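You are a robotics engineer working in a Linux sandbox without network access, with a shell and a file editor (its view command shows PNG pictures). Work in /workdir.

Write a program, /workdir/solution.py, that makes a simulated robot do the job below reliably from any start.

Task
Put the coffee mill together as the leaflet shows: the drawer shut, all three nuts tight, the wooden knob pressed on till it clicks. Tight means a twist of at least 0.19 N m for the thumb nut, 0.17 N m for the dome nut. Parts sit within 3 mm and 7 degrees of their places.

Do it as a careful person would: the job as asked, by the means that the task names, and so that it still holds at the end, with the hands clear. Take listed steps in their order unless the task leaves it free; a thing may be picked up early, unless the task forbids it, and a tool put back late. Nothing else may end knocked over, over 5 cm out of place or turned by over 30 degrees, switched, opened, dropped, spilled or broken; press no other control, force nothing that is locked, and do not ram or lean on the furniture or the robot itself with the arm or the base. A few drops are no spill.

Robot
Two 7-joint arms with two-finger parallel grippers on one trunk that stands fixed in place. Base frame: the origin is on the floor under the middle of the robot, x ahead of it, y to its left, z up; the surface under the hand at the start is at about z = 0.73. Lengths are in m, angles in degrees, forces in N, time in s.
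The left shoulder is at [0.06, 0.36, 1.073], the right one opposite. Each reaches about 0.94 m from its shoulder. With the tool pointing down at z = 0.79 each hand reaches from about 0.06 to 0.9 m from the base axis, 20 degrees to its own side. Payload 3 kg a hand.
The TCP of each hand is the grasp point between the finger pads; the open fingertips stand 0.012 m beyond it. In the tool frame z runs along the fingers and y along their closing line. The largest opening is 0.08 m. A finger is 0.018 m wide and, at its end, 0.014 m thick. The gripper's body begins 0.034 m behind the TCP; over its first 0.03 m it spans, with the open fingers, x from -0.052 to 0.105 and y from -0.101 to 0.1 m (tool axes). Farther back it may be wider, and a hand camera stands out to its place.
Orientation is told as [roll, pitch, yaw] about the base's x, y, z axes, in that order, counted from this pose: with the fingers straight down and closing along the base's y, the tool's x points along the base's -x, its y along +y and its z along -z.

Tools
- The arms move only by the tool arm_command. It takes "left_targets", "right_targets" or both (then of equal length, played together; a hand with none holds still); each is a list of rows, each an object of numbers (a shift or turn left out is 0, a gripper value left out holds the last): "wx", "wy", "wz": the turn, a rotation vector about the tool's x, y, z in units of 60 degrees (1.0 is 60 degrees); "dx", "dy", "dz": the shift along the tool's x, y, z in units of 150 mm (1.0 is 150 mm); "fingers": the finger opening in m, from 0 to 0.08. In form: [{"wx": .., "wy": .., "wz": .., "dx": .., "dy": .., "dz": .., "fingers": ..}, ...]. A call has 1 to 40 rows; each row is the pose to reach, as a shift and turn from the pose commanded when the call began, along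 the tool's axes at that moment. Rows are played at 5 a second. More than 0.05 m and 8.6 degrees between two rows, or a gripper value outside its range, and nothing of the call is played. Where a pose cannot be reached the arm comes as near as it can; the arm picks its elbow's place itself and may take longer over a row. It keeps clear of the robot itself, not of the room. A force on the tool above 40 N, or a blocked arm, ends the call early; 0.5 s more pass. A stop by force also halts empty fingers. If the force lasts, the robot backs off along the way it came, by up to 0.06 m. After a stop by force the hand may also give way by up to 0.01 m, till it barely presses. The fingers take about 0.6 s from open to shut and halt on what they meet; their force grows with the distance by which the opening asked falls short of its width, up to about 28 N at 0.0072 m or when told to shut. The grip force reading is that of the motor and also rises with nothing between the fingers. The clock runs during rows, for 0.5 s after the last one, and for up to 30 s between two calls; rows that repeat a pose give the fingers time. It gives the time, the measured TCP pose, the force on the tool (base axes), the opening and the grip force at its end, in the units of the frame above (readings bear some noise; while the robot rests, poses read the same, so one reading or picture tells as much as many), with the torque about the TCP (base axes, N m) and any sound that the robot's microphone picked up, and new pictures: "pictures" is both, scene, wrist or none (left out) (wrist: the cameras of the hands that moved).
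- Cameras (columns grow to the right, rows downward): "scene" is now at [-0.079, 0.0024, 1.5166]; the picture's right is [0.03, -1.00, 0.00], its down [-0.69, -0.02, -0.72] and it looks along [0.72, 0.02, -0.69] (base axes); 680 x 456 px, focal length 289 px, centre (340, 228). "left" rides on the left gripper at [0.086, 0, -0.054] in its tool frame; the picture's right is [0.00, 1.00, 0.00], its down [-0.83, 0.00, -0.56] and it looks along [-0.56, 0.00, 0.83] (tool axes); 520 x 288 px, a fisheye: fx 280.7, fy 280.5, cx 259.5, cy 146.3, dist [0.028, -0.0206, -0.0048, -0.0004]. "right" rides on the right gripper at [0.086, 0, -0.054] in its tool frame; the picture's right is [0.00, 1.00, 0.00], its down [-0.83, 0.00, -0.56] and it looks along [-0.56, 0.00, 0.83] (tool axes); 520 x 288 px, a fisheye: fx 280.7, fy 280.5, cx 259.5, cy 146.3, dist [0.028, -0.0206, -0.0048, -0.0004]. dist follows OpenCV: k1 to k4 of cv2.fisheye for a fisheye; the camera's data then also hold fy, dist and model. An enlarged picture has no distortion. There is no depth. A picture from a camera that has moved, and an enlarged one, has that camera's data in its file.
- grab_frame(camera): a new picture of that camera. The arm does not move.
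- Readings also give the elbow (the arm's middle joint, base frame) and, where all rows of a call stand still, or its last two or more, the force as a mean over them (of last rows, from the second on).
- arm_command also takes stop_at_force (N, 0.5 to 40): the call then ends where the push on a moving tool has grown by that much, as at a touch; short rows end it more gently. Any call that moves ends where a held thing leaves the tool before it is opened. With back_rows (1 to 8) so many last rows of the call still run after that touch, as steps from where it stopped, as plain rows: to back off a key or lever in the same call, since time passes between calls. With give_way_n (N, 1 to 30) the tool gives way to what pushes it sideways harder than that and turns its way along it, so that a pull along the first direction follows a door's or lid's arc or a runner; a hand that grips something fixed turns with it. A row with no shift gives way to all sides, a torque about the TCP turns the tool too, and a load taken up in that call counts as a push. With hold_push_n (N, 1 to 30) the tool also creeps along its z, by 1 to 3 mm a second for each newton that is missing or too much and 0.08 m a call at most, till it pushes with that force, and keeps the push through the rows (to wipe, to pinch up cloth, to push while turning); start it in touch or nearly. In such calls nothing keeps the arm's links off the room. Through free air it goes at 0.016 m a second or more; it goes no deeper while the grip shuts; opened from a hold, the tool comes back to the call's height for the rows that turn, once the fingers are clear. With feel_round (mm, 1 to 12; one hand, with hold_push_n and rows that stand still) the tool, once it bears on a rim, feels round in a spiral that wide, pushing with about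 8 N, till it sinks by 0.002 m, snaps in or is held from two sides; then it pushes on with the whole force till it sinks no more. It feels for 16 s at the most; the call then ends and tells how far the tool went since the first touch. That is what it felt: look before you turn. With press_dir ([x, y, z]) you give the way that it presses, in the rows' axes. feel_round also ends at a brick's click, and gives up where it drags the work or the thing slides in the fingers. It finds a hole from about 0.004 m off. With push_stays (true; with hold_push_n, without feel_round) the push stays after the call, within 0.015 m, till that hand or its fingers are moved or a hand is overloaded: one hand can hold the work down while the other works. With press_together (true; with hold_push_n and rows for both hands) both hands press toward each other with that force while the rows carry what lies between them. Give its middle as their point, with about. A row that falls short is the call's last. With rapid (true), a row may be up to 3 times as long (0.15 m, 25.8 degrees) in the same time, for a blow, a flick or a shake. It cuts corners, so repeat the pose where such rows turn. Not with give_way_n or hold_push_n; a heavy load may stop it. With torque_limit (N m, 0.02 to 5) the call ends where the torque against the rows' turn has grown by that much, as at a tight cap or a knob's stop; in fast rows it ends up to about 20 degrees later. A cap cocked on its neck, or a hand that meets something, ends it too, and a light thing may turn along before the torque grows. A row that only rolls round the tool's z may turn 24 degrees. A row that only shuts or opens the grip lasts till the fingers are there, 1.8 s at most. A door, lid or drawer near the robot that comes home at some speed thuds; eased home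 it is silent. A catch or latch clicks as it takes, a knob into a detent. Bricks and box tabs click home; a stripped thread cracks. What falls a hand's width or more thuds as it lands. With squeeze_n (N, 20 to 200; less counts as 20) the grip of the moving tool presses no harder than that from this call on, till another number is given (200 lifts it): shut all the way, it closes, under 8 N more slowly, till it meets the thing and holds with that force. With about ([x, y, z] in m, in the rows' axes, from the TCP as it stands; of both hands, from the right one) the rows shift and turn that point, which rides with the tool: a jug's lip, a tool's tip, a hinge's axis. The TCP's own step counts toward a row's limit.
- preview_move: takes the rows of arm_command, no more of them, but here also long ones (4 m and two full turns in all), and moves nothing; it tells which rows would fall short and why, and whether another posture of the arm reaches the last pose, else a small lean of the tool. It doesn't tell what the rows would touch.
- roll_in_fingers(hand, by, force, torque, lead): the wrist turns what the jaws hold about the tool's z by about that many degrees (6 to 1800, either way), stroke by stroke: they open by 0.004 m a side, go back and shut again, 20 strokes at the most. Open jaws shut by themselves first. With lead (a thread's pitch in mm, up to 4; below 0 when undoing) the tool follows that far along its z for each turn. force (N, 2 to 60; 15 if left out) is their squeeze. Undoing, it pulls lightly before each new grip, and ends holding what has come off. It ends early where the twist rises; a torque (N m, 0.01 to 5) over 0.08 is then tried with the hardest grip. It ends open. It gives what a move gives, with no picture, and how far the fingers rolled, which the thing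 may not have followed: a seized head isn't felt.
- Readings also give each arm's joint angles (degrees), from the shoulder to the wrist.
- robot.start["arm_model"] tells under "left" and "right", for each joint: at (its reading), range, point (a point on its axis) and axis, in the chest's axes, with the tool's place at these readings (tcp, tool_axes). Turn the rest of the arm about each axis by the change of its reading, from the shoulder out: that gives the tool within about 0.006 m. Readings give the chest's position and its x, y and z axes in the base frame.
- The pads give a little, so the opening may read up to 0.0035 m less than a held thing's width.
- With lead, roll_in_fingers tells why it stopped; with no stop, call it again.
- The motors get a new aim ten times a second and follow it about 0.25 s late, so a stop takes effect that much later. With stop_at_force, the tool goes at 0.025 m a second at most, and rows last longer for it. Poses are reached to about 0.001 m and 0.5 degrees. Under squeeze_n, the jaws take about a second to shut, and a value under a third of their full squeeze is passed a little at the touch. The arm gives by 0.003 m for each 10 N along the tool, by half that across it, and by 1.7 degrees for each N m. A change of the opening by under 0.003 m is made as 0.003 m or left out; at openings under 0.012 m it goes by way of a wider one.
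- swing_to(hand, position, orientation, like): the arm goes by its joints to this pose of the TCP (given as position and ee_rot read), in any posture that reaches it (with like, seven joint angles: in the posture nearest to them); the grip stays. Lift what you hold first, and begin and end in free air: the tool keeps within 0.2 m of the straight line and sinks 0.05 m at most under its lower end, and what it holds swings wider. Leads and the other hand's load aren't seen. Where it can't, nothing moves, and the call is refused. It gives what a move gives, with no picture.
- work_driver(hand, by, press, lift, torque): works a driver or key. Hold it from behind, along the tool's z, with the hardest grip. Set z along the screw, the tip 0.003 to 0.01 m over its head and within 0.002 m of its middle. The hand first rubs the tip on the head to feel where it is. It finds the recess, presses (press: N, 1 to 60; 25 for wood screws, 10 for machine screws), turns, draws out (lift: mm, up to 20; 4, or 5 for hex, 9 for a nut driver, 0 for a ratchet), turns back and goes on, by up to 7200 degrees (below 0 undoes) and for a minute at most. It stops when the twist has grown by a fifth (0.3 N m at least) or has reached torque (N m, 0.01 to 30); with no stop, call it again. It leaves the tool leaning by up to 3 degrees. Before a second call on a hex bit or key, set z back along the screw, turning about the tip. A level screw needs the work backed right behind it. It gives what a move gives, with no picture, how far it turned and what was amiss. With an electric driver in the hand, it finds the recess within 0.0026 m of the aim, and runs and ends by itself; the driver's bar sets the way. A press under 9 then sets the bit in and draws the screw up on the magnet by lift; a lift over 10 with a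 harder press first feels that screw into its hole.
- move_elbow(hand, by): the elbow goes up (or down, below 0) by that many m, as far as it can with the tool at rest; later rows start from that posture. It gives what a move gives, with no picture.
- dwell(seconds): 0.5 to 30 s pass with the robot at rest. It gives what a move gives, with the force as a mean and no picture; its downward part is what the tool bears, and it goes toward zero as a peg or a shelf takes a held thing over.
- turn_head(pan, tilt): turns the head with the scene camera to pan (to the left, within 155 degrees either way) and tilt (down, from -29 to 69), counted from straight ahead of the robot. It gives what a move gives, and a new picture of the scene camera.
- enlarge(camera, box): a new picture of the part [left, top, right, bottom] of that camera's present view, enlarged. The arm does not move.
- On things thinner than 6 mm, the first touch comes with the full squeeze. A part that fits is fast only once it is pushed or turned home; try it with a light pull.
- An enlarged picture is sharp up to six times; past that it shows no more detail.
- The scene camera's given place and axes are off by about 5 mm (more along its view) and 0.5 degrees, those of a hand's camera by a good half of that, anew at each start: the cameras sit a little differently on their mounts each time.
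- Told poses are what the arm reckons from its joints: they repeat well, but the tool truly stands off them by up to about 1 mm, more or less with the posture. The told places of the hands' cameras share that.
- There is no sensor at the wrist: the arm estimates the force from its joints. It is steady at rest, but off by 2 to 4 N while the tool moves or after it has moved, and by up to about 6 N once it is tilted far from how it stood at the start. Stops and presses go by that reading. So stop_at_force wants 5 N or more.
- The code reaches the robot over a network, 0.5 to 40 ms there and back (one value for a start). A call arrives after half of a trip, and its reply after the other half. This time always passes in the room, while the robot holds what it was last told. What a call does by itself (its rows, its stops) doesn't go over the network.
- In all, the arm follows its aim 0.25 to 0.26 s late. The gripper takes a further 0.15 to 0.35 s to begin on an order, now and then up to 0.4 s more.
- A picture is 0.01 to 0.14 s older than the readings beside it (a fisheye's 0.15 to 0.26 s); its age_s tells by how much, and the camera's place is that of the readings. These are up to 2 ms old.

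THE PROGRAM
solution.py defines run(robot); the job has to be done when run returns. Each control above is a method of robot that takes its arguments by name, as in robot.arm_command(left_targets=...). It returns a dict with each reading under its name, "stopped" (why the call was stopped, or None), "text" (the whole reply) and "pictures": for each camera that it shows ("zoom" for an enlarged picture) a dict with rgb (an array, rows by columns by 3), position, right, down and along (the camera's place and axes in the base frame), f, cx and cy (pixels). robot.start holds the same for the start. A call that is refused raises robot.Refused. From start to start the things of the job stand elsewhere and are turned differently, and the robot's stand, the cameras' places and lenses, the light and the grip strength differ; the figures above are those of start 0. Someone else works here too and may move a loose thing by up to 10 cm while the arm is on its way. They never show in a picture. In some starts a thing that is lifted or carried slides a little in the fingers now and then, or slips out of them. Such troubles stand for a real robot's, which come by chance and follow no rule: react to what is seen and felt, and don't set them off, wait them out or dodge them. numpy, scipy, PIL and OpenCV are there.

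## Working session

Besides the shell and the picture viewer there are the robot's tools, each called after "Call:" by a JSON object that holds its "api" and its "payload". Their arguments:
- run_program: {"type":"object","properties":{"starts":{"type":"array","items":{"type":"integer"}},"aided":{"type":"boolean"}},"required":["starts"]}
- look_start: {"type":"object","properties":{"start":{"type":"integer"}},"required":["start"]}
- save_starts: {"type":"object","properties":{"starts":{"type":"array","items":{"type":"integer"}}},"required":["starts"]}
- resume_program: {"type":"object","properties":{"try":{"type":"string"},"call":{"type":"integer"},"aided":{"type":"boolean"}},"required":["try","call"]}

Start 0 reads:
clock: 0.0
left_position: [0.6292, 0.1354, 1.1092]
left_ee_rot: [0.0, 0.0, 0.0]
left_contact_force: [0.0, 0.0, 0.0]
left_ft_torque: [0.0, 0.0, 0.0]
left_finger_gap: 0.0801
left_grasp_force: 0.0
left_joint angles: [17.7, 9.8, 4.2, 100.3, -0.8, 69.9, 22.1]
left_elbow: [0.1869, 0.3131, 1.3699]
right_position: [0.5546, -0.2423, 1.0986]
right_ee_rot: [0.0, 0.0, 0.0]
right_contact_force: [0.0, 0.0, 0.0]
right_ft_torque: [0.0, 0.0, 0.0]
right_finger_gap: 0.0801
right_grasp_force: 0.0
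right_joint angles: [7.2, -7.9, 5.9, 123.5, 0.9, 64.4, 12.7]
right_elbow: [0.096, -0.347, 1.397]
chest position: [-0.0002, 0.0001, 1.073]
chest axes: [[1.0, 0.0, 0.0], [0.0, 1.0, 0.0], [0.0, 0.0, 1.0]]
head pan, tilt: [1.7, 43.6]
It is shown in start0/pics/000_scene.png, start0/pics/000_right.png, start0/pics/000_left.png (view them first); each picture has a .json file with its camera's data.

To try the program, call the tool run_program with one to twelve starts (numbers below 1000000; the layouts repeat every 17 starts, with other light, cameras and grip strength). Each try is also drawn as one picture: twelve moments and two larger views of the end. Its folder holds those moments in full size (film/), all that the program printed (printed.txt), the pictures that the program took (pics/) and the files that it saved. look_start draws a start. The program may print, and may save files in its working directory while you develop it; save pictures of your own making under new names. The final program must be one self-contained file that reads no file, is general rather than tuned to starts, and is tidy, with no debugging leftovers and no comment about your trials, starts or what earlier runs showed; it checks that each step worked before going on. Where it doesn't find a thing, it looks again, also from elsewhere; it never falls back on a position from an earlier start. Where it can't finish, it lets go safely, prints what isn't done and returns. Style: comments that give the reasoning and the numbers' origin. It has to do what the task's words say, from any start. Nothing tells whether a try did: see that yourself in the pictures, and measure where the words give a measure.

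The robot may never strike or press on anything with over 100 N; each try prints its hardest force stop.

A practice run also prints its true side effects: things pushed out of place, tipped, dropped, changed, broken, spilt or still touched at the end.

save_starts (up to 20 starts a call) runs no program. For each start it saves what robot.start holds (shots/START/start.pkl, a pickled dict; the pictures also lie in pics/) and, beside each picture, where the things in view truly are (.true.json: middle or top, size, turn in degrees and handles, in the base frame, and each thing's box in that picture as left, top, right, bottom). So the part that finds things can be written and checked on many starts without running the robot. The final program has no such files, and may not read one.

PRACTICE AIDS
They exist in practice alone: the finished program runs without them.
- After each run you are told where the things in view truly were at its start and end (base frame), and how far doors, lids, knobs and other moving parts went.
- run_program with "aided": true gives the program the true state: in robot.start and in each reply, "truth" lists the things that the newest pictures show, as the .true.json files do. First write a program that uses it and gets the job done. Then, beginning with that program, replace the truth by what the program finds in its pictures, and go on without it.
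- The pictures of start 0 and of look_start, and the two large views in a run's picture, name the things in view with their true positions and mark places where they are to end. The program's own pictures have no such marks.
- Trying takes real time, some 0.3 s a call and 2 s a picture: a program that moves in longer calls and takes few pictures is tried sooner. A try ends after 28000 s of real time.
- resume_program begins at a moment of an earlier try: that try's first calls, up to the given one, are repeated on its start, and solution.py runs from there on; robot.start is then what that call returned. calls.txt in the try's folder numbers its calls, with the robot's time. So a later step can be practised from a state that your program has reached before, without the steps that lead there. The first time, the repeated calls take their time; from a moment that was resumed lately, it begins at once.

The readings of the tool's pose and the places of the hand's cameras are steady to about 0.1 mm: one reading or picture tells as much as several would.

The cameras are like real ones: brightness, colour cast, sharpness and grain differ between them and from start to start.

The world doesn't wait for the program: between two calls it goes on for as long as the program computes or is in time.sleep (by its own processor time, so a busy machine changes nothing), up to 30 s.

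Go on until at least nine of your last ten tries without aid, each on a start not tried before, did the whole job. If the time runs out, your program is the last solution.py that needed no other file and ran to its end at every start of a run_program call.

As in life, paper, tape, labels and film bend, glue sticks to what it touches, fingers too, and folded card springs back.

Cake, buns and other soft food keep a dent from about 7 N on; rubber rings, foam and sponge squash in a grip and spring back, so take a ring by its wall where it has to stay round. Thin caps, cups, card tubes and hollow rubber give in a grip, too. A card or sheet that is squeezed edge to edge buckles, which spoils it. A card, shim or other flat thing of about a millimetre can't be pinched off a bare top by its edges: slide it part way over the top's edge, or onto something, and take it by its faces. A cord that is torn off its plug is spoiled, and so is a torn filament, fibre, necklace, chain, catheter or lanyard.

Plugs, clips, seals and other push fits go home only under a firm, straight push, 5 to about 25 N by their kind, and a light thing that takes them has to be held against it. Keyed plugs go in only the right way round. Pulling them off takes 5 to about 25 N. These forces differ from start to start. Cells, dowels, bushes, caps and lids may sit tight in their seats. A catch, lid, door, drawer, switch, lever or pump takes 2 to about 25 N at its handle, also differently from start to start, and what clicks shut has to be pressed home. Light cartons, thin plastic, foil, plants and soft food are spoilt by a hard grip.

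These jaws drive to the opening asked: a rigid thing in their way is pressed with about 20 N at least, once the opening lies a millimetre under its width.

```bash
cd /workdir; ls -laR . | head -50; cat start0/pics/*.json; nproc; free -g; python3 -V
```

```text
.:
total 16
drwxr-xr-x  4 agent agent 4096 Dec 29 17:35 .
drwxr-xr-x 22 root  root  4096 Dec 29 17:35 ..
drwxr-xr-x  2 agent agent 4096 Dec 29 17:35 pics
drwxr-xr-x  3 agent agent 4096 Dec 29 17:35 start0

./pics:
total 8
drwxr-xr-x 2 agent agent 4096 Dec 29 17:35 .
drwxr-xr-x 4 agent agent 4096 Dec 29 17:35 ..

./start0:
total 12
drwxr-xr-x 3 agent agent 4096 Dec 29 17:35 .
drwxr-xr-x 4 agent agent 4096 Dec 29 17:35 ..
drwxr-xr-x 2 agent agent 4096 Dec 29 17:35 pics

./start0/pics:
total 920
drwxr-xr-x 2 agent agent   4096 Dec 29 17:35 .
drwxr-xr-x 3 agent agent   4096 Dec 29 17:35 ..
-rw-r--r-- 1 agent agent    271 Jan  1  1970 000_left.json
-rw-r--r-- 1 agent agent 222743 Jan  1  1970 000_left.png
-rw-r--r-- 1 agent agent    272 Jan  1  1970 000_right.json
-rw-r--r-- 1 agent agent 209088 Jan  1  1970 000_right.png
-rw-r--r-- 1 agent agent    196 Jan  1  1970 000_scene.json
-rw-r--r-- 1 agent agent 482444 Jan  1  1970 000_scene.png
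{"position": [0.5431, 0.1352, 1.1644], "right": [0.0007, 1.0, 0.001], "down": [0.8257, -0.0012, 0.5641], "along": [0.5641, 0.0004, -0.8257], "f": 280.7, "cx": 259.5, "cy": 146.3, "fy": 280.5, "dist": [0.028, -0.0206, -0.0048, -0.0004], "model": "fisheye", "age_s": 0.216}{"position": [0.4686, -0.2422, 1.153], "right": [0.0013, 1.0, 0.0012], "down": [0.8258, -0.0017, 0.5639], "along": [0.5639, 0.0003, -0.8258], "f": 280.7, "cx": 259.5, "cy": 146.3, "fy": 280.5, "dist": [0.028, -0.0206, -0.0048, -0.0004], "model": "fisheye", "age_s": 0.174}{"position": [-0.079, 0.0024, 1.5166], "right": [0.0289, -0.9996, 0.0], "down": [-0.6888, -0.0199, -0.7247], "along": [0.7244, 0.021, -0.6891], "f": 288.7, "cx": 340.0, "cy": 228.0, "age_s": 0.03}2
               total        used        free      shared  buff/cache   available
Mem:               3           0           3           0           0           3
Swap:              0           0           0
Python 3.13.15
```

View /workdir/start0/pics/000_scene.png

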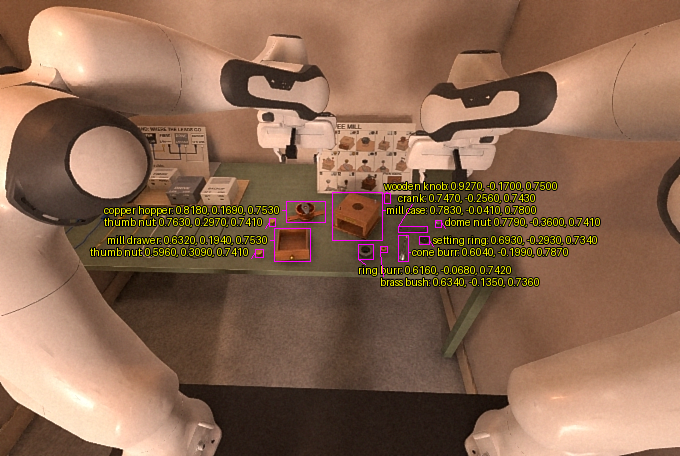

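View /workdir/start0/pics/000_right.png

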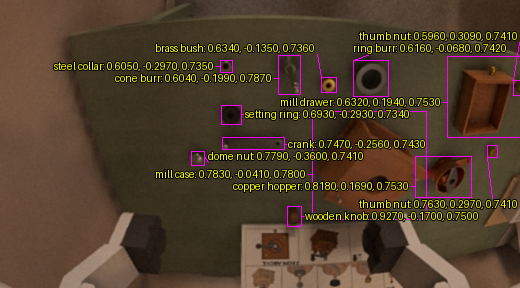

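View /workdir/start0/pics/000_left.png

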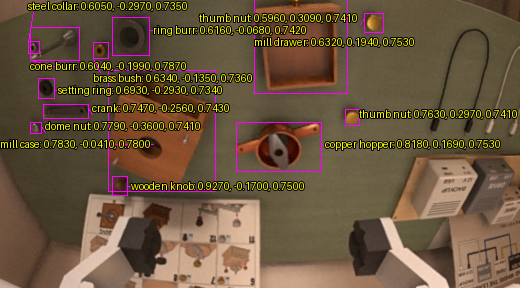

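Call:
{"api": "save_starts", "payload": {"starts": [0,1,2,3,4,5,6,7,8,9,10,11,12,13,14,15,16]}}

```text
shots/0: start.pkl, pics/000_scene.true.json, pics/000_right.true.json, pics/000_left.true.json
shots/1: start.pkl, pics/000_scene.true.json, pics/000_right.true.json, pics/000_left.true.json
shots/2: start.pkl, pics/000_scene.true.json, pics/000_right.true.json, pics/000_left.true.json
shots/3: start.pkl, pics/000_scene.true.json, pics/000_right.true.json, pics/000_left.true.json
shots/4: start.pkl, pics/000_scene.true.json, pics/000_right.true.json, pics/000_left.true.json
shots/5: start.pkl, pics/000_scene.true.json, pics/000_right.true.json, pics/000_left.true.json
shots/6: start.pkl, pics/000_scene.true.json, pics/000_right.true.json, pics/000_left.true.json
shots/7: start.pkl, pics/000_scene.true.json, pics/000_right.true.json, pics/000_left.true.json
shots/8: start.pkl, pics/000_scene.true.json, pics/000_right.true.json, pics/000_left.true.json
shots/9: start.pkl, pics/000_scene.true.json, pics/000_right.true.json, pics/000_left.true.json
shots/10: start.pkl, pics/000_scene.true.json, pics/000_right.true.json, pics/000_left.true.json
shots/11: start.pkl, pics/000_scene.true.json, pics/000_right.true.json, pics/000_left.true.json
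shots/12: start.pkl, pics/000_scene.true.json, pics/000_right.true.json, pics/000_left.true.json
shots/13: start.pkl, pics/000_scene.true.json, pics/000_right.true.json, pics/000_left.true.json
shots/14: start.pkl, pics/000_scene.true.json, pics/000_right.true.json, pics/000_left.true.json
shots/15: start.pkl, pics/000_scene.true.json, pics/000_right.true.json, pics/000_left.true.json
shots/16: start.pkl, pics/000_scene.true.json, pics/000_right.true.json, pics/000_left.true.json
```

```bash
cd /workdir; ls -R shots/0; cat shots/0/pics/000_scene.true.json; echo; python3 -c "
import pickle,pprint
s=pickle.load(open('shots/0/start.pkl','rb'))
for k,v in s.items():
    if k=='pictures':
        for c,p in v.items(): print(c,{a:(b if a!='rgb' else b.shape) for a,b in p.items()})
    else: print(k,repr(v))
"; pip list 2>/dev/null
```

```text
shots/0:
pics
start.pkl

shots/0/pics:
000_left.json
000_left.png
000_left.true.json
000_right.json
000_right.png
000_right.true.json
000_scene.json
000_scene.png
000_scene.true.json
{"time_s": 0.0, "things": [{"name": "mill case", "centre": [0.783, -0.041, 0.78], "size": [0.148, 0.148, 0.101], "yaw": -117.0, "tilt": 0, "foot_top_z": [0.73, 0.831], "box": [332, 192, 382, 240]}, {"name": "mill drawer", "centre": [0.632, 0.194, 0.753], "size": [0.118, 0.14, 0.046], "yaw": -83.0, "tilt": 0, "foot_top_z": [0.73, 0.776], "box": [274, 228, 310, 261]}, {"name": "ring burr", "centre": [0.616, -0.068, 0.742], "size": [0.054, 0.054, 0.024], "yaw": -84.0, "tilt": 0, "foot_top_z": [0.73, 0.754], "box": [358, 244, 373, 259]}, {"name": "cone burr", "centre": [0.604, -0.199, 0.787], "size": [0.03, 0.03, 0.114], "yaw": -89.0, "tilt": 0, "foot_top_z": [0.73, 0.844], "box": [398, 235, 408, 261]}, {"name": "copper hopper", "centre": [0.818, 0.169, 0.753],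 "size": [0.163, 0.078, 0.047], "yaw": -71.0, "tilt": 0, "foot_top_z": [0.73, 0.777], "box": [286, 201, 325, 222]}, {"name": "brass bush", "centre": [0.634, -0.135, 0.736], "size": [0.022, 0.022, 0.013], "yaw": -117.0, "tilt": 0, "foot_top_z": [0.73, 0.743], "box": [380, 246, 387, 252]}, {"name": "setting ring", "centre": [0.693, -0.293, 0.734], "size": [0.034, 0.034, 0.008], "yaw": -83.0, "tilt": 0, "foot_top_z": [0.73, 0.738], "box": [419, 236, 429, 244]}, {"name": "steel collar", "centre": [0.605, -0.297, 0.735], "size": [0.018, 0.018, 0.01], "yaw": -72.0, "tilt": 0, "foot_top_z": [0.73, 0.74]}, {"name": "crank", "centre": [0.747, -0.256, 0.743], "size": [0.112, 0.022, 0.026], "yaw": -93.0, "tilt": 0, "foot_top_z": [0.73, 0.756], "box": [398, 226, 427, 232]}, {"name": "thumb nut", "centre": [0.596, 0.309, 0.741], "size": [0.025, 0.025, 0.022], "yaw": -80.0, "tilt": 0, "foot_top_z": [0.73, 0.752], "box": [255, 249, 263, 257]}, {"name": "thumb nut", "centre": [0.763, 0.297, 0.741], "size": [0.025, 0.025, 0.022], "yaw": -89.0, "tilt": 0, "foot_top_z": [0.73, 0.752], "box": [269, 218, 275, 226]}, {"name": "dome nut", "centre": [0.779, -0.36, 0.741], "size": [0.025, 0.025, 0.023], "yaw": -83.0, "tilt": 0, "foot_top_z": [0.73, 0.753], "box": [435, 220, 441, 227]}, {"name": "wooden knob", "centre": [0.927, -0.17, 0.75], "size": [0.028, 0.028, 0.04], "yaw": -80.0, "tilt": 0, "foot_top_z": [0.73, 0.77], "box": [384, 193, 390, 203]}]}
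stopped None
text 'clock: 0.0\nleft_position: [0.6292, 0.1354, 1.1092]\nleft_ee_rot: [0.0, 0.0, 0.0]\nleft_contact_force: [0.0, 0.0, 0.0]\nleft_ft_torque: [0.0, 0.0, 0.0]\nleft_finger_gap: 0.0801\nleft_grasp_force: 0.0\nleft_joint angles: [17.7, 9.8, 4.2, 100.3, -0.8, 69.9, 22.1]\nleft_elbow: [0.1869, 0.3131, 1.3699]\nright_position: [0.5546, -0.2423, 1.0986]\nright_ee_rot: [0.0, 0.0, 0.0]\nright_contact_force: [0.0, 0.0, 0.0]\nright_ft_torque: [0.0, 0.0, 0.0]\nright_finger_gap: 0.0801\nright_grasp_force: 0.0\nright_joint angles: [7.2, -7.9, 5.9, 123.5, 0.9, 64.4, 12.7]\nright_elbow: [0.096, -0.347, 1.397]\nchest position: [-0.0002, 0.0001, 1.073]\nchest axes: [[1.0, 0.0, 0.0], [0.0, 1.0, 0.0], [0.0, 0.0, 1.0]]\nhead pan, tilt: [1.7, 43.6]'
clock 0.0
left_position [0.6292, 0.1354, 1.1092]
left_ee_rot [0.0, 0.0, 0.0]
left_contact_force [0.0, 0.0, 0.0]
left_ft_torque [0.0, 0.0, 0.0]
left_finger_gap 0.0801
left_grasp_force 0.0
left_joint angles [17.7, 9.8, 4.2, 100.3, -0.8, 69.9, 22.1]
left_elbow [0.1869, 0.3131, 1.3699]
right_position [0.5546, -0.2423, 1.0986]
right_ee_rot [0.0, 0.0, 0.0]
right_contact_force [0.0, 0.0, 0.0]
right_ft_torque [0.0, 0.0, 0.0]
right_finger_gap 0.0801
right_grasp_force 0.0
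right_joint angles [7.2, -7.9, 5.9, 123.5, 0.9, 64.4, 12.7]
right_elbow [0.096, -0.347, 1.397]
chest position [-0.0002, 0.0001, 1.073]
chest axes [[1.0, 0.0, 0.0], [0.0, 1.0, 0.0], [0.0, 0.0, 1.0]]
head pan, tilt [1.7, 43.6]
scene {'position': array([-0.079 ,  0.0024,  1.5166]), 'right': array([ 0.0289, -0.9996,  0.    ]), 'down': array([-0.6888, -0.0199, -0.7247]), 'along': array([ 0.7244,  0.021 , -0.6891]), 'f': 288.7, 'cx': 340.0, 'cy': 228.0, 'age_s': 0.03, 'rgb': (456, 680, 3)}
right {'position': array([ 0.4686, -0.2422,  1.153 ]), 'right': array([0.0013, 1.    , 0.0012]), 'down': array([ 0.8258, -0.0017,  0.5639]), 'along': array([ 5.639e-01,  3.000e-04, -8.258e-01]), 'f': 280.7, 'cx': 259.5, 'cy': 146.3, 'fy': 280.5, 'dist': array([ 0.028 , -0.0206, -0.0048, -0.0004]), 'model': 'fisheye', 'age_s': 0.174, 'rgb': (288, 520, 3)}
left {'position': array([0.5431, 0.1352, 1.1644]), 'right': array([7.e-04, 1.e+00, 1.e-03]), 'down': array([ 0.8257, -0.0012,  0.5641]), 'along': array([ 5.641e-01,  4.000e-04, -8.257e-01]), 'f': 280.7, 'cx': 259.5, 'cy': 146.3, 'fy': 280.5, 'dist': array([ 0.028 , -0.0206, -0.0048, -0.0004]), 'model': 'fisheye', 'age_s': 0.216, 'rgb': (288, 520, 3)}
arm_model {'left': {'at': [17.69, 9.77, 4.15, 100.33, -0.76, 69.89, 22.06], 'range': [[-164.0, 164.0], [-99.0, 99.0], [-164.0, 164.0], [6.0, 174.0], [-164.0, 164.0], [-33.0, 179.0], [-209.0, 119.0]], 'point': [[0.06, 0.36, 0.0], [0.06, 0.36, 0.0], [0.1111, 0.3437, 0.3114], [0.1866, 0.3134, 0.2974], [0.5475, 0.1684, 0.2431], [0.5475, 0.1684, 0.2431], [0.6292, 0.1354, 0.1362]], 'axis': [[0.0, 0.0, -1.0], [0.3038, 0.9527, 0.0], [-0.1618, 0.0516, -0.9855], [0.371, 0.9286, -0.0123], [-0.8707, 0.3524, 0.3432], [0.3752, 0.9269, 0.0002], [-0.0007, 0.0001, 1.0]], 'slides': [False, False, False, False, False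, False, False], 'tcp': [0.6293, 0.1354, 0.0362], 'tool_axes': [[-1.0, -0.0004, -0.0007], [-0.0004, 1.0, -0.0001], [0.0007, -0.0001, -1.0]]}, 'right': {'at': [7.23, -7.9, 5.9, 123.49, 0.89, 64.36, 12.69], 'range': [[-164.0, 164.0], [-99.0, 99.0], [-164.0, 164.0], [6.0, 174.0], [-164.0, 164.0], [-33.0, 179.0], [-209.0, 119.0]], 'point': [[0.06, -0.36, 0.0], [0.06, -0.36, 0.0], [0.0169, -0.3655, 0.313], [0.0965, -0.3468, 0.3243], [0.4688, -0.2617, 0.2326], [0.4688, -0.2617, 0.2326], [0.5547, -0.2424, 0.1256]], 'axis': [[0.0, 0.0, 1.0], [-0.1258, 0.9921, 0.0], [-0.1364, -0.0173, 0.9905], [-0.2262, 0.974, -0.0141], [0.8796, 0.198, -0.4325], [-0.2196, 0.9756, -0.0001], [0.0004, 0.0, -1.0]], 'slides': [False, False, False, False, False, False, False], 'tcp': [0.5547, -0.2424, 0.0256], 'tool_axes': [[-1.0, 0.0001, -0.0004], [0.0001, 1.0, 0.0], [0.0004, 0.0, -1.0]]}}
```

```bash
cd /workdir; cat > solution.py <<'EOF'
import numpy as np
def run(robot):
    print(dir(robot))
    r = robot.enlarge(camera="scene", box=[310,110,425,200])
    print(r["text"])
    r = robot.enlarge(camera="right", box=[235,215,420,288])
    r = robot.enlarge(camera="left", box=[70,190,270,288])
    r = robot.enlarge(camera="scene", box=[250,180,450,280])
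    print({k:(v if k!='rgb' else v.shape) for k,v in r["pictures"]["zoom"].items()})
EOF
python3 -c "
import numpy, scipy, cv2, PIL; print(numpy.__version__, scipy.__version__, cv2.__version__, PIL.__version__)
import importlib
for m in ['matplotlib','torch','sklearn','numba','mujoco','skimage']:
    try: importlib.import_module(m); print(m,'ok')
    except Exception as e: print(m,'no')
"; which gcc g++ cc
```

```text
2.3.5 1.16.1 4.12.0 12.3.0
matplotlib no
torch no
sklearn no
numba no
mujoco ok
skimage nowhich: no gcc in (/usr/local/sbin:/usr/local/bin:/usr/sbin:/usr/bin:/sbin:/bin)
which: no g++ in (/usr/local/sbin:/usr/local/bin:/usr/sbin:/usr/bin:/sbin:/bin)
which: no cc in (/usr/local/sbin:/usr/local/bin:/usr/sbin:/usr/bin:/sbin:/bin)
```

Call:
{"api": "run_program", "payload": {"starts": [0], "aided": true}}

```text
start 0: the program ran to its end; ended at 0 s after 4 calls; force stops 0; side effects: none; picture: runs/002_start0/film.png
truly, at the start (base frame, m): mill case middle [0.783, -0.041, 0.78], turned -117.0 degrees; mill drawer middle [0.632, 0.194, 0.753], turned -83.0 degrees; ring burr middle [0.616, -0.068, 0.742], turned -84.0 degrees; cone burr middle [0.604, -0.199, 0.787], turned -89.0 degrees; copper hopper middle [0.818, 0.169, 0.753], turned -71.0 degrees; brass bush middle [0.634, -0.135, 0.736], turned -117.0 degrees; setting ring middle [0.693, -0.293, 0.734], turned -83.0 degrees; steel collar middle [0.605, -0.297, 0.735], turned -72.0 degrees; crank middle [0.747, -0.256, 0.743], turned -93.0 degrees; thumb nut middle [0.596, 0.309, 0.741], turned -80.0 degrees; thumb nut middle [0.763, 0.297, 0.741], turned -89.0 degrees; dome nut middle [0.779, -0.36, 0.741], turned -83.0 degrees; wooden knob middle [0.927, -0.17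, 0.75], turned -80.0 degrees
truly, at the end (base frame, m): mill case middle [0.783, -0.041, 0.78], turned -117.0 degrees; mill drawer middle [0.632, 0.194, 0.753], turned -83.0 degrees; ring burr middle [0.616, -0.068, 0.742], turned -84.0 degrees; cone burr middle [0.604, -0.199, 0.787], turned -89.0 degrees; copper hopper middle [0.818, 0.169, 0.753], turned -71.0 degrees; brass bush middle [0.634, -0.135, 0.736], turned -117.0 degrees; setting ring middle [0.693, -0.293, 0.734], turned -83.0 degrees; steel collar middle [0.605, -0.297, 0.735], turned -72.0 degrees; crank middle [0.747, -0.256, 0.743], turned -93.0 degrees; thumb nut middle [0.596, 0.309, 0.741], turned -80.0 degrees; thumb nut middle [0.763, 0.297, 0.741], turned -89.0 degrees; dome nut middle [0.779, -0.36, 0.741], turned -83.0 degrees; wooden knob middle [0.927, -0.17, 0.75], turned -80.0 degrees
['Refused', '__class__', '__delattr__', '__dict__', '__dir__', '__doc__', '__eq__', '__firstlineno__', '__format__', '__ge__', '__getattr__', '__getattribute__', '__getstate__', '__gt__', '__hash__', '__init__', '__init_subclass__', '__le__', '__lt__', '__module__', '__ne__', '__new__', '__reduce__', '__reduce_ex__', '__repr__', '__setattr__', '__sizeof__', '__static_attributes__', '__str__', '__subclasshook__', '__weakref__', '_answer', '_n', 'start']
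5.07 times; it has an f, cx and cy of its own
{'position': array([-0.079 ,  0.0024,  1.5166]), 'right': array([ 0.0289, -0.9996,  0.    ]), 'down': array([-0.6888, -0.0199, -0.7247]), 'along': array([ 0.7244,  0.021 , -0.6891]), 'f': 981.5, 'cx': 306.0, 'cy': 221.2, 'age_s': 0.043, 'rgb': (456, 680, 3)}
```

```bash
cd /workdir; find runs | head -50; cat runs/002_start0/calls.txt
```

```text
runs
runs/002_start0
runs/002_start0/film
runs/002_start0/film/01_0s.png
runs/002_start0/film/11_0s.png
runs/002_start0/film/09_0s.png
runs/002_start0/film/03_0s.png
runs/002_start0/film/06_0s.png
runs/002_start0/film/02_0s.png
runs/002_start0/film/00_0s.png
runs/002_start0/film/04_0s.png
runs/002_start0/film/10_0s.png
runs/002_start0/film/08_0s.png
runs/002_start0/film/07_0s.png
runs/002_start0/film/05_0s.png
runs/002_start0/calls.txt
runs/002_start0/solution.py
runs/002_start0/printed.txt
runs/002_start0/pics
runs/002_start0/pics/004_zoom.png
runs/002_start0/pics/000_scene.png
runs/002_start0/pics/003_zoom.json
runs/002_start0/pics/000_left.json
runs/002_start0/pics/000_left.png
runs/002_start0/pics/002_zoom.json
runs/002_start0/pics/000_scene.json
runs/002_start0/pics/000_right.png
runs/002_start0/pics/001_zoom.png
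runs/002_start0/pics/001_zoom.json
runs/002_start0/pics/004_zoom.json
runs/002_start0/pics/003_zoom.png
runs/002_start0/pics/002_zoom.png
runs/002_start0/pics/000_right.json
runs/002_start0/film.png
1 0.0 s enlarge
2 0.1 s enlarge
3 0.1 s enlarge
4 0.1 s enlarge
```

View /workdir/runs/002_start0/film.png

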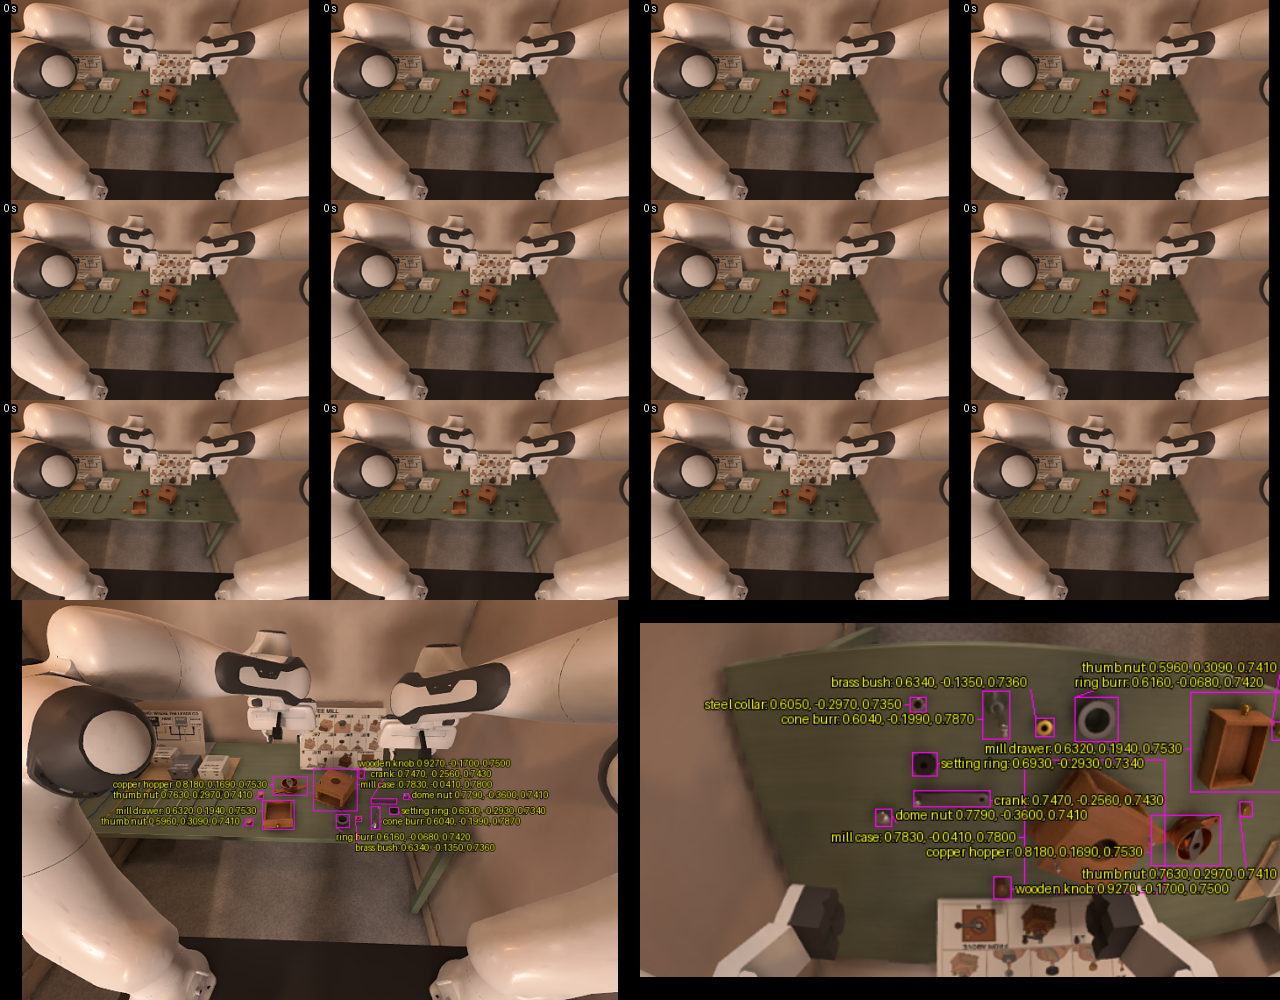

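View /workdir/runs/002_start0/pics/001_zoom.png

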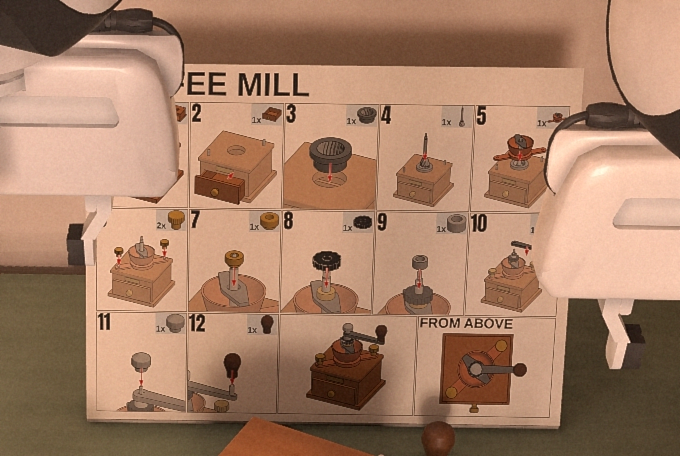

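View /workdir/runs/002_start0/pics/004_zoom.png

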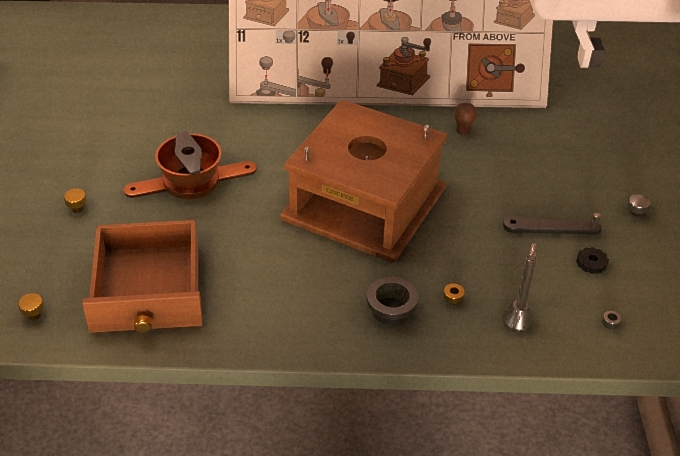

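View /workdir/runs/002_start0/pics/003_zoom.png

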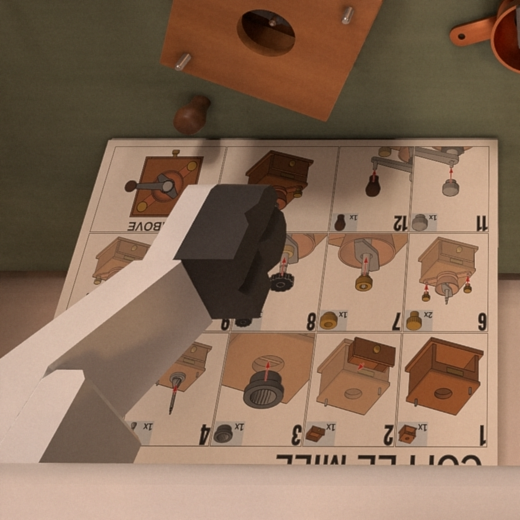

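```bash
cd /workdir; cat runs/002_start0/pics/00[1-4]_zoom.json; echo; python3 - <<'EOF'
import json,glob,pickle
for s in range(17):
    d={}
    for c in ['scene','left','right']:
        t=json.load(open(f'shots/{s}/pics/000_{c}.true.json'))
        for th in t['things']:
            d[(th['name'],tuple(th['centre']))]=th
    st=pickle.load(open(f'shots/{s}/start.pkl','rb'))
    print('--',s,st['left_position'],st['right_position'],st['left_ee_rot'],st['right_ee_rot'],st['head pan, tilt'],st['chest position'])
    print('; '.join(f"{k[0]} {v['centre'][:2]} {v['yaw']:.0f}" + (f" z{v['foot_top_z']} {v['size']}" if k[0] in('mill case','cone burr') else '')+(f" tilt{v['tilt']}" if v['tilt'] else '') for k,v in d.items()))
EOF
```

```text
{"position": [-0.079, 0.0024, 1.5166], "right": [0.0289, -0.9996, 0.0], "down": [-0.6888, -0.0199, -0.7247], "along": [0.7244, 0.021, -0.6891], "f": 1462.7, "cx": 200.7, "cy": 597.9, "age_s": 0.026}{"position": [0.4686, -0.2421, 1.1529], "right": [0.0017, 1.0, 0.0016], "down": [0.8258, -0.0023, 0.5639], "along": [0.564, 0.0003, -0.8258], "f": 647.7, "cx": 61.5, "cy": -23.7, "age_s": 0.191}{"position": [0.5431, 0.1352, 1.1644], "right": [0.0, 1.0, 0.0007], "down": [0.8257, -0.0004, 0.5641], "along": [0.5641, 0.0006, -0.8257], "f": 560.3, "cx": 497.0, "cy": 29.7, "age_s": 0.22}{"position": [-0.079, 0.0024, 1.5166], "right": [0.0289, -0.9996, 0.0], "down": [-0.6888, -0.0199, -0.7247], "along": [0.7244, 0.021, -0.6891], "f": 981.5, "cx": 306.0, "cy": 221.2, "age_s": 0.043}
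-- 0 [0.6292, 0.1354, 1.1092] [0.5546, -0.2423, 1.0986] [0.0, 0.0, 0.0] [0.0, 0.0, 0.0] [1.7, 43.6] [-0.0002, 0.0001, 1.073]
mill case [0.783, -0.041] -117 z[0.73, 0.831] [0.148, 0.148, 0.101]; mill drawer [0.632, 0.194] -83; ring burr [0.616, -0.068] -84; cone burr [0.604, -0.199] -89 z[0.73, 0.844] [0.03, 0.03, 0.114]; copper hopper [0.818, 0.169] -71; brass bush [0.634, -0.135] -117; setting ring [0.693, -0.293] -83; steel collar [0.605, -0.297] -72; crank [0.747, -0.256] -93; thumb nut [0.596, 0.309] -80; thumb nut [0.763, 0.297] -89; dome nut [0.779, -0.36] -83; wooden knob [0.927, -0.17] -80
-- 1 [0.5963, 0.1357, 1.1004] [0.4363, -0.2764, 1.0549] [0.0, -0.1, 0.0] [0.0, 0.1, 0.0] [0.5, 43.3] [0.0001, -0.0001, 1.0729]
mill case [0.773, -0.035] -112 z[0.73, 0.831] [0.148, 0.148, 0.101]; mill drawer [0.639, 0.166] -93; ring burr [0.591, -0.078] -87; cone burr [0.586, -0.162] -127 z[0.73, 0.844] [0.03, 0.03, 0.114]; copper hopper [0.811, 0.218] -69; brass bush [0.701, -0.209] -74; setting ring [0.701, -0.263] -90; steel collar [0.743, -0.332] -84; crank [0.777, -0.215] -65; thumb nut [0.62, 0.338] -102; thumb nut [0.636, 0.284] -59; dome nut [0.912, -0.351] -126; wooden knob [0.878, -0.272] -129
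-- 2 [0.5259, 0.1255, 1.084] [0.6279, -0.2994, 1.0087] [-0.1, 0.0, 0.1] [0.0, 0.0, 0.0] [3.5, 44.6] [0.0001, 0.0001, 1.0729]
mill case [0.823, -0.011] -86 z[0.73, 0.831] [0.148, 0.148, 0.101]; mill drawer [0.637, 0.117] -79; ring burr [0.576, -0.057] -88; cone burr [0.649, -0.253] -98 z[0.73, 0.844] [0.03, 0.03, 0.114]; copper hopper [0.818, 0.242] -80; brass bush [0.69, -0.189] -71; setting ring [0.704, -0.278] -89; steel collar [0.598, -0.255] -53; crank [0.777, -0.171] -74; thumb nut [0.6, 0.258] -124; thumb nut [0.704, 0.345] -55; dome nut [0.753, -0.319] -81; wooden knob [0.804, -0.276] -77
-- 3 [0.6678, 0.1602, 1.0087] [0.5325, -0.2562, 1.0544] [0.0, 0.0, 0.0] [0.0, 0.0, 0.0] [0.0, 44.5] [-0.0001, -0.0002, 1.0731]
mill case [0.776, -0.028] -107 z[0.73, 0.831] [0.148, 0.148, 0.101]; mill drawer [0.671, 0.177] -86; ring burr [0.633, -0.186] -76; cone burr [0.599, -0.295] -102 z[0.73, 0.844] [0.03, 0.03, 0.114]; copper hopper [0.821, 0.211] -76; brass bush [0.711, -0.175] -94; setting ring [0.71, -0.275] -95; steel collar [0.565, -0.221] -122; crank [0.795, -0.213] -94; thumb nut [0.613, 0.286] -89; thumb nut [0.702, 0.339] -82; dome nut [0.773, -0.402] -115; wooden knob [0.887, -0.171] -86; leaflet [1.019, 0.025] -92; black plug [0.778, 0.486] -90 tilt90
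-- 4 [0.6651, 0.2083, 1.0894] [0.6202, -0.2443, 1.0956] [0.0, 0.0, 0.0] [0.0, 0.1, 0.1] [5.7, 46.8] [0.0, -0.0, 1.0729]
mill case [0.766, 0.008] -91 z[0.73, 0.831] [0.148, 0.148, 0.101]; mill drawer [0.655, 0.194] -76; ring burr [0.608, -0.154] -98; cone burr [0.579, -0.23] -82 z[0.73, 0.844] [0.03, 0.03, 0.114]; copper hopper [0.841, 0.193] -93; brass bush [0.727, -0.205] -94; setting ring [0.649, -0.245] -61; steel collar [0.654, -0.304] -111; crank [0.801, -0.217] -100; thumb nut [0.621, 0.303] -60; thumb nut [0.772, 0.319] -68; dome nut [0.819, -0.354] -96; wooden knob [0.741, -0.132] -121
-- 5 [0.5755, 0.1502, 1.0449] [0.5816, -0.331, 1.0996] [0.0, 0.0, 0.0] [0.0, 0.0, 0.0] [0.4, 43.6] [-0.0, 0.0001, 1.0729]
mill case [0.775, -0.037] -120 z[0.73, 0.831] [0.148, 0.148, 0.101]; mill drawer [0.642, 0.166] -96; ring burr [0.607, -0.11] -57; cone burr [0.587, -0.228] -87 z[0.73, 0.844] [0.03, 0.03, 0.114]; copper hopper [0.824, 0.18] -92; brass bush [0.687, -0.174] -111; setting ring [0.692, -0.291] -79; steel collar [0.64, -0.321] -129; crank [0.803, -0.218] -105; thumb nut [0.633, 0.284] -103; thumb nut [0.687, 0.282] -97; dome nut [0.775, -0.326] -82; wooden knob [0.895, -0.26] -68
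-- 6 [0.5115, 0.1698, 1.002] [0.4662, -0.2444, 1.1105] [0.0, 0.0, 0.0] [0.0, 0.0, 0.0] [0.2, 43.2] [0.0002, 0.0, 1.0732]
mill case [0.765, -0.021] -109 z[0.73, 0.831] [0.148, 0.148, 0.101]; mill drawer [0.655, 0.171] -73; ring burr [0.637, -0.182] -108; cone burr [0.606, -0.284] -123 z[0.73, 0.844] [0.03, 0.03, 0.114]; copper hopper [0.882, 0.216] -80; brass bush [0.623, -0.059] -59; setting ring [0.734, -0.316] -90; steel collar [0.69, -0.331] -119; crank [0.818, -0.215] -91; thumb nut [0.675, 0.346] -87; thumb nut [0.783, 0.164] -91; dome nut [0.821, -0.304] -79; wooden knob [0.759, -0.243] -78
-- 7 [0.5267, 0.203, 1.0174] [0.4986, -0.292, 1.055] [0.0, 0.0, 0.1] [0.0, 0.0, 0.0] [-1.4, 43.5] [0.0, -0.0001, 1.073]
mill case [0.764, -0.041] -94 z[0.73, 0.831] [0.148, 0.148, 0.101]; mill drawer [0.637, 0.182] -74; ring burr [0.59, -0.17] -77; cone burr [0.634, -0.272] -57 z[0.73, 0.844] [0.03, 0.03, 0.114]; copper hopper [0.81, 0.231] -76; brass bush [0.817, -0.179] -76; setting ring [0.705, -0.242] -95; steel collar [0.658, -0.217] -87; crank [0.768, -0.272] -77; thumb nut [0.585, 0.298] -74; thumb nut [0.632, 0.296] -103; dome nut [0.852, -0.327] -55; wooden knob [0.879, -0.27] -99
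-- 8 [0.5449, 0.1387, 1.0229] [0.5731, -0.3902, 1.1104] [0.0, 0.0, 0.1] [0.0, 0.0, 0.0] [-0.5, 44.6] [0.0002, 0.0001, 1.0729]
mill case [0.773, -0.038] -119 z[0.73, 0.831] [0.148, 0.148, 0.101]; mill drawer [0.645, 0.192] -73; ring burr [0.577, -0.094] -96; cone burr [0.601, -0.308] -106 z[0.73, 0.844] [0.03, 0.03, 0.114]; copper hopper [0.823, 0.252] -86; brass bush [0.754, -0.226] -117; setting ring [0.661, -0.27] -102; steel collar [0.681, -0.343] -64; crank [0.809, -0.252] -79; thumb nut [0.657, 0.346] -114; thumb nut [0.735, 0.322] -107; dome nut [0.853, -0.345] -69; wooden knob [0.899, -0.19] -116
-- 9 [0.5974, 0.1665, 1.0174] [0.6133, -0.2736, 1.0214] [0.0, 0.0, 0.0] [0.0, 0.0, 0.0] [0.8, 44.4] [0.0001, 0.0001, 1.073]
mill case [0.755, -0.054] -75 z[0.73, 0.831] [0.148, 0.148, 0.101]; mill drawer [0.651, 0.183] -85; ring burr [0.607, -0.204] -91; cone burr [0.621, -0.291] -94 z[0.73, 0.844] [0.03, 0.03, 0.114]; copper hopper [0.823, 0.173] -63; brass bush [0.631, -0.11] -114; setting ring [0.702, -0.181] -77; steel collar [0.744, -0.297] -81; crank [0.803, -0.242] -82; thumb nut [0.646, 0.352] -87; thumb nut [0.762, 0.302] -100; dome nut [0.762, -0.342] -71; wooden knob [0.873, -0.184] -56
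-- 10 [0.6499, 0.1231, 1.0686] [0.4421, -0.31, 1.0991] [-0.1, 0.0, 0.0] [0.0, 0.0, 0.0] [0.2, 43.9] [0.0, -0.0, 1.073]
mill case [0.783, -0.021] -60 z[0.73, 0.831] [0.148, 0.148, 0.101]; mill drawer [0.634, 0.161] -87; ring burr [0.585, -0.147] -80; cone burr [0.629, -0.306] -62 z[0.73, 0.844] [0.03, 0.03, 0.114]; copper hopper [0.846, 0.23] -78; brass bush [0.697, -0.199] -72; setting ring [0.609, -0.238] -121; steel collar [0.692, -0.379] -81; crank [0.811, -0.232] -85; thumb nut [0.747, 0.304] -107; thumb nut [0.753, 0.229] -121; dome nut [0.765, -0.326] -87; wooden knob [0.758, -0.248] -76
-- 11 [0.6664, 0.193, 1.0127] [0.5691, -0.3625, 1.0128] [0.0, 0.0, 0.0] [0.0, 0.0, 0.0] [0.6, 43.5] [0.0001, 0.0002, 1.0729]Traceback (most recent call last):
  File "<stdin>", line 10, in <module>
  File "<stdin>", line 10, in <genexpr>
KeyError: 'yaw'
```

```bash
cd /workdir; python3 - <<'EOF'
import json,glob,pickle
import numpy as np
from PIL import Image
names={}
for s in range(17):
    d={}
    for c in ['scene','left','right']:
        t=json.load(open(f'shots/{s}/pics/000_{c}.true.json'))
        for th in t['things']:
            d[(th['name'],tuple(th.get('centre',[])))]=th
    if s>=11:
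      print('--',s)
      print('; '.join(f"{k[0]} {v.get('centre',[])[:2]} {v.get('yaw')}"  for k,v in d.items()))
    for k,v in d.items():
        names.setdefault(k[0],[]).append(v)
for n,l in names.items():
    try:
        c=np.array([v['centre'] for v in l]); print(n,len(l),c.min(0),c.max(0),set(tuple(v['size']) for v in l), min(v['yaw'] for v in l), max(v['yaw'] for v in l))
    except Exception as e: print(n,l[0])
ims=[]
for s in range(16):
    st=pickle.load(open(f'shots/{s+1}/start.pkl','rb'))
    ims.append(np.array(Image.fromarray(st['pictures']['scene']['rgb'][90:310,160:520])))
W=np.vstack([np.hstack(ims[i*4:i*4+4]) for i in range(4)])
Image.fromarray(W).save('pics/all_scene.png')
EOF
```

```text
-- 11
mill case [0.769, -0.039] -80.0; mill drawer [0.652, 0.134] -98.0; ring burr [0.586, -0.2] -98.0; cone burr [0.586, -0.268] -117.0; copper hopper [0.82, 0.176] -84.0; brass bush [0.671, -0.171] -54.0; setting ring [0.587, -0.126] -89.0; steel collar [0.736, -0.339] -74.0; crank [0.785, -0.2] -75.0; thumb nut [0.622, 0.34] -118.0; thumb nut [0.726, 0.244] -109.0; dome nut [0.858, -0.316] -63.0; wooden knob [0.849, -0.263] -61.0; black plug [0.778, 0.486] -90.0; black lead [0.656, 0.534] None
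-- 12
mill case [0.773, -0.026] -87.0; mill drawer [0.636, 0.144] -77.0; ring burr [0.584, -0.113] -103.0; cone burr [0.623, -0.258] -102.0; copper hopper [0.808, 0.236] -80.0; brass bush [0.821, -0.134] -98.0; setting ring [0.635, -0.183] -89.0; steel collar [0.7, -0.311] -73.0; crank [0.88, -0.117] -90.0; thumb nut [0.703, 0.359] -129.0; thumb nut [0.694, 0.279] -88.0; dome nut [0.806, -0.259] -113.0; wooden knob [0.796, -0.191] -88.0
-- 13
mill case [0.743, -0.024] -76.0; mill drawer [0.672, 0.19] -82.0; ring burr [0.587, -0.15] -115.0; cone burr [0.621, -0.281] -82.0; copper hopper [0.868, 0.214] -68.0; brass bush [0.712, -0.143] -88.0; setting ring [0.678, -0.215] -99.0; steel collar [0.731, -0.311] -107.0; crank [0.765, -0.22] -82.0; thumb nut [0.756, 0.329] -104.0; thumb nut [0.618, 0.31] -109.0; dome nut [0.691, -0.384] -103.0; wooden knob [0.875, -0.109] -56.0
-- 14
mill case [0.769, -0.036] -91.0; mill drawer [0.649, 0.132] -101.0; ring burr [0.576, -0.108] -92.0; cone burr [0.584, -0.201] -80.0; copper hopper [0.801, 0.168] -101.0; brass bush [0.679, -0.159] -69.0; setting ring [0.684, -0.24] -81.0; steel collar [0.672, -0.311] -115.0; crank [0.788, -0.251] -92.0; thumb nut [0.764, 0.296] -77.0; thumb nut [0.68, 0.29] -60.0; dome nut [0.848, -0.349] -64.0; wooden knob [0.868, -0.148] -74.0
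-- 15
mill case [0.785, 0.012] -89.0; mill drawer [0.661, 0.169] -92.0; ring burr [0.631, -0.159] -71.0; cone burr [0.645, -0.338] -79.0; copper hopper [0.833, 0.21] -97.0; brass bush [0.759, -0.093] -109.0; setting ring [0.713, -0.262] -68.0; steel collar [0.722, -0.352] -103.0; crank [0.792, -0.224] -114.0; thumb nut [0.606, 0.298] -95.0; thumb nut [0.698, 0.326] -65.0; dome nut [0.795, -0.338] -121.0; wooden knob [0.902, -0.199] -71.0
-- 16
mill case [0.768, -0.005] -90.0; mill drawer [0.711, 0.191] -82.0; ring burr [0.628, -0.095] -61.0; cone burr [0.639, -0.28] -88.0; copper hopper [0.852, 0.197] -86.0; brass bush [0.703, -0.162] -82.0; setting ring [0.594, -0.18] -115.0; steel collar [0.783, -0.316] -85.0; crank [0.795, -0.218] -102.0; thumb nut [0.586, 0.224] -76.0; thumb nut [0.707, 0.342] -80.0; dome nut [0.847, -0.325] -92.0; wooden knob [0.857, -0.254] -116.0
mill case 17 [ 0.743 -0.054  0.78 ] [0.823 0.012 0.78 ] {(0.148, 0.148, 0.101)} -120.0 -60.0
mill drawer 17 [0.632 0.117 0.753] [0.711 0.194 0.753] {(0.118, 0.14, 0.046)} -101.0 -73.0
ring burr 17 [ 0.576 -0.204  0.742] [ 0.637 -0.057  0.742] {(0.054, 0.054, 0.024)} -115.0 -57.0
cone burr 17 [ 0.579 -0.338  0.787] [ 0.649 -0.162  0.787] {(0.03, 0.03, 0.114)} -127.0 -57.0
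copper hopper 17 [0.801 0.168 0.753] [0.882 0.252 0.753] {(0.163, 0.078, 0.047)} -101.0 -63.0
brass bush 17 [ 0.623 -0.226  0.736] [ 0.821 -0.059  0.736] {(0.022, 0.022, 0.013)} -117.0 -54.0
setting ring 17 [ 0.587 -0.316  0.734] [ 0.734 -0.126  0.734] {(0.034, 0.034, 0.008)} -121.0 -61.0
steel collar 17 [ 0.565 -0.379  0.735] [ 0.783 -0.217  0.735] {(0.018, 0.018, 0.01)} -129.0 -53.0
crank 17 [ 0.747 -0.272  0.743] [ 0.88  -0.117  0.743] {(0.112, 0.022, 0.026)} -114.0 -65.0
thumb nut 34 [0.585 0.164 0.741] [0.783 0.359 0.741] {(0.025, 0.025, 0.022)} -129.0 -55.0
dome nut 17 [ 0.691 -0.402  0.741] [ 0.912 -0.259  0.741] {(0.025, 0.025, 0.023)} -126.0 -55.0
wooden knob 17 [ 0.741 -0.276  0.75 ] [ 0.927 -0.109  0.75 ] {(0.028, 0.028, 0.04)} -129.0 -56.0
leaflet 1 [1.019 0.025 0.863] [1.019 0.025 0.863] {(0.42, 0.193, 0.265)} -92.0 -92.0
black plug 2 [0.778 0.486 0.736] [0.778 0.486 0.736] {(0.012, 0.012, 0.048)} -90.0 -90.0
black lead {'name': 'black lead', 'centre': [0.656, 0.534, 0.732], 'corners': [[0.586, 0.567, 0.732], [0.588, 0.503, 0.732], [0.756, 0.486, 0.736], [0.756, 0.582, 0.736]], 'top_z': 0.736, 'box': [566, 138, 575, 161]}
```

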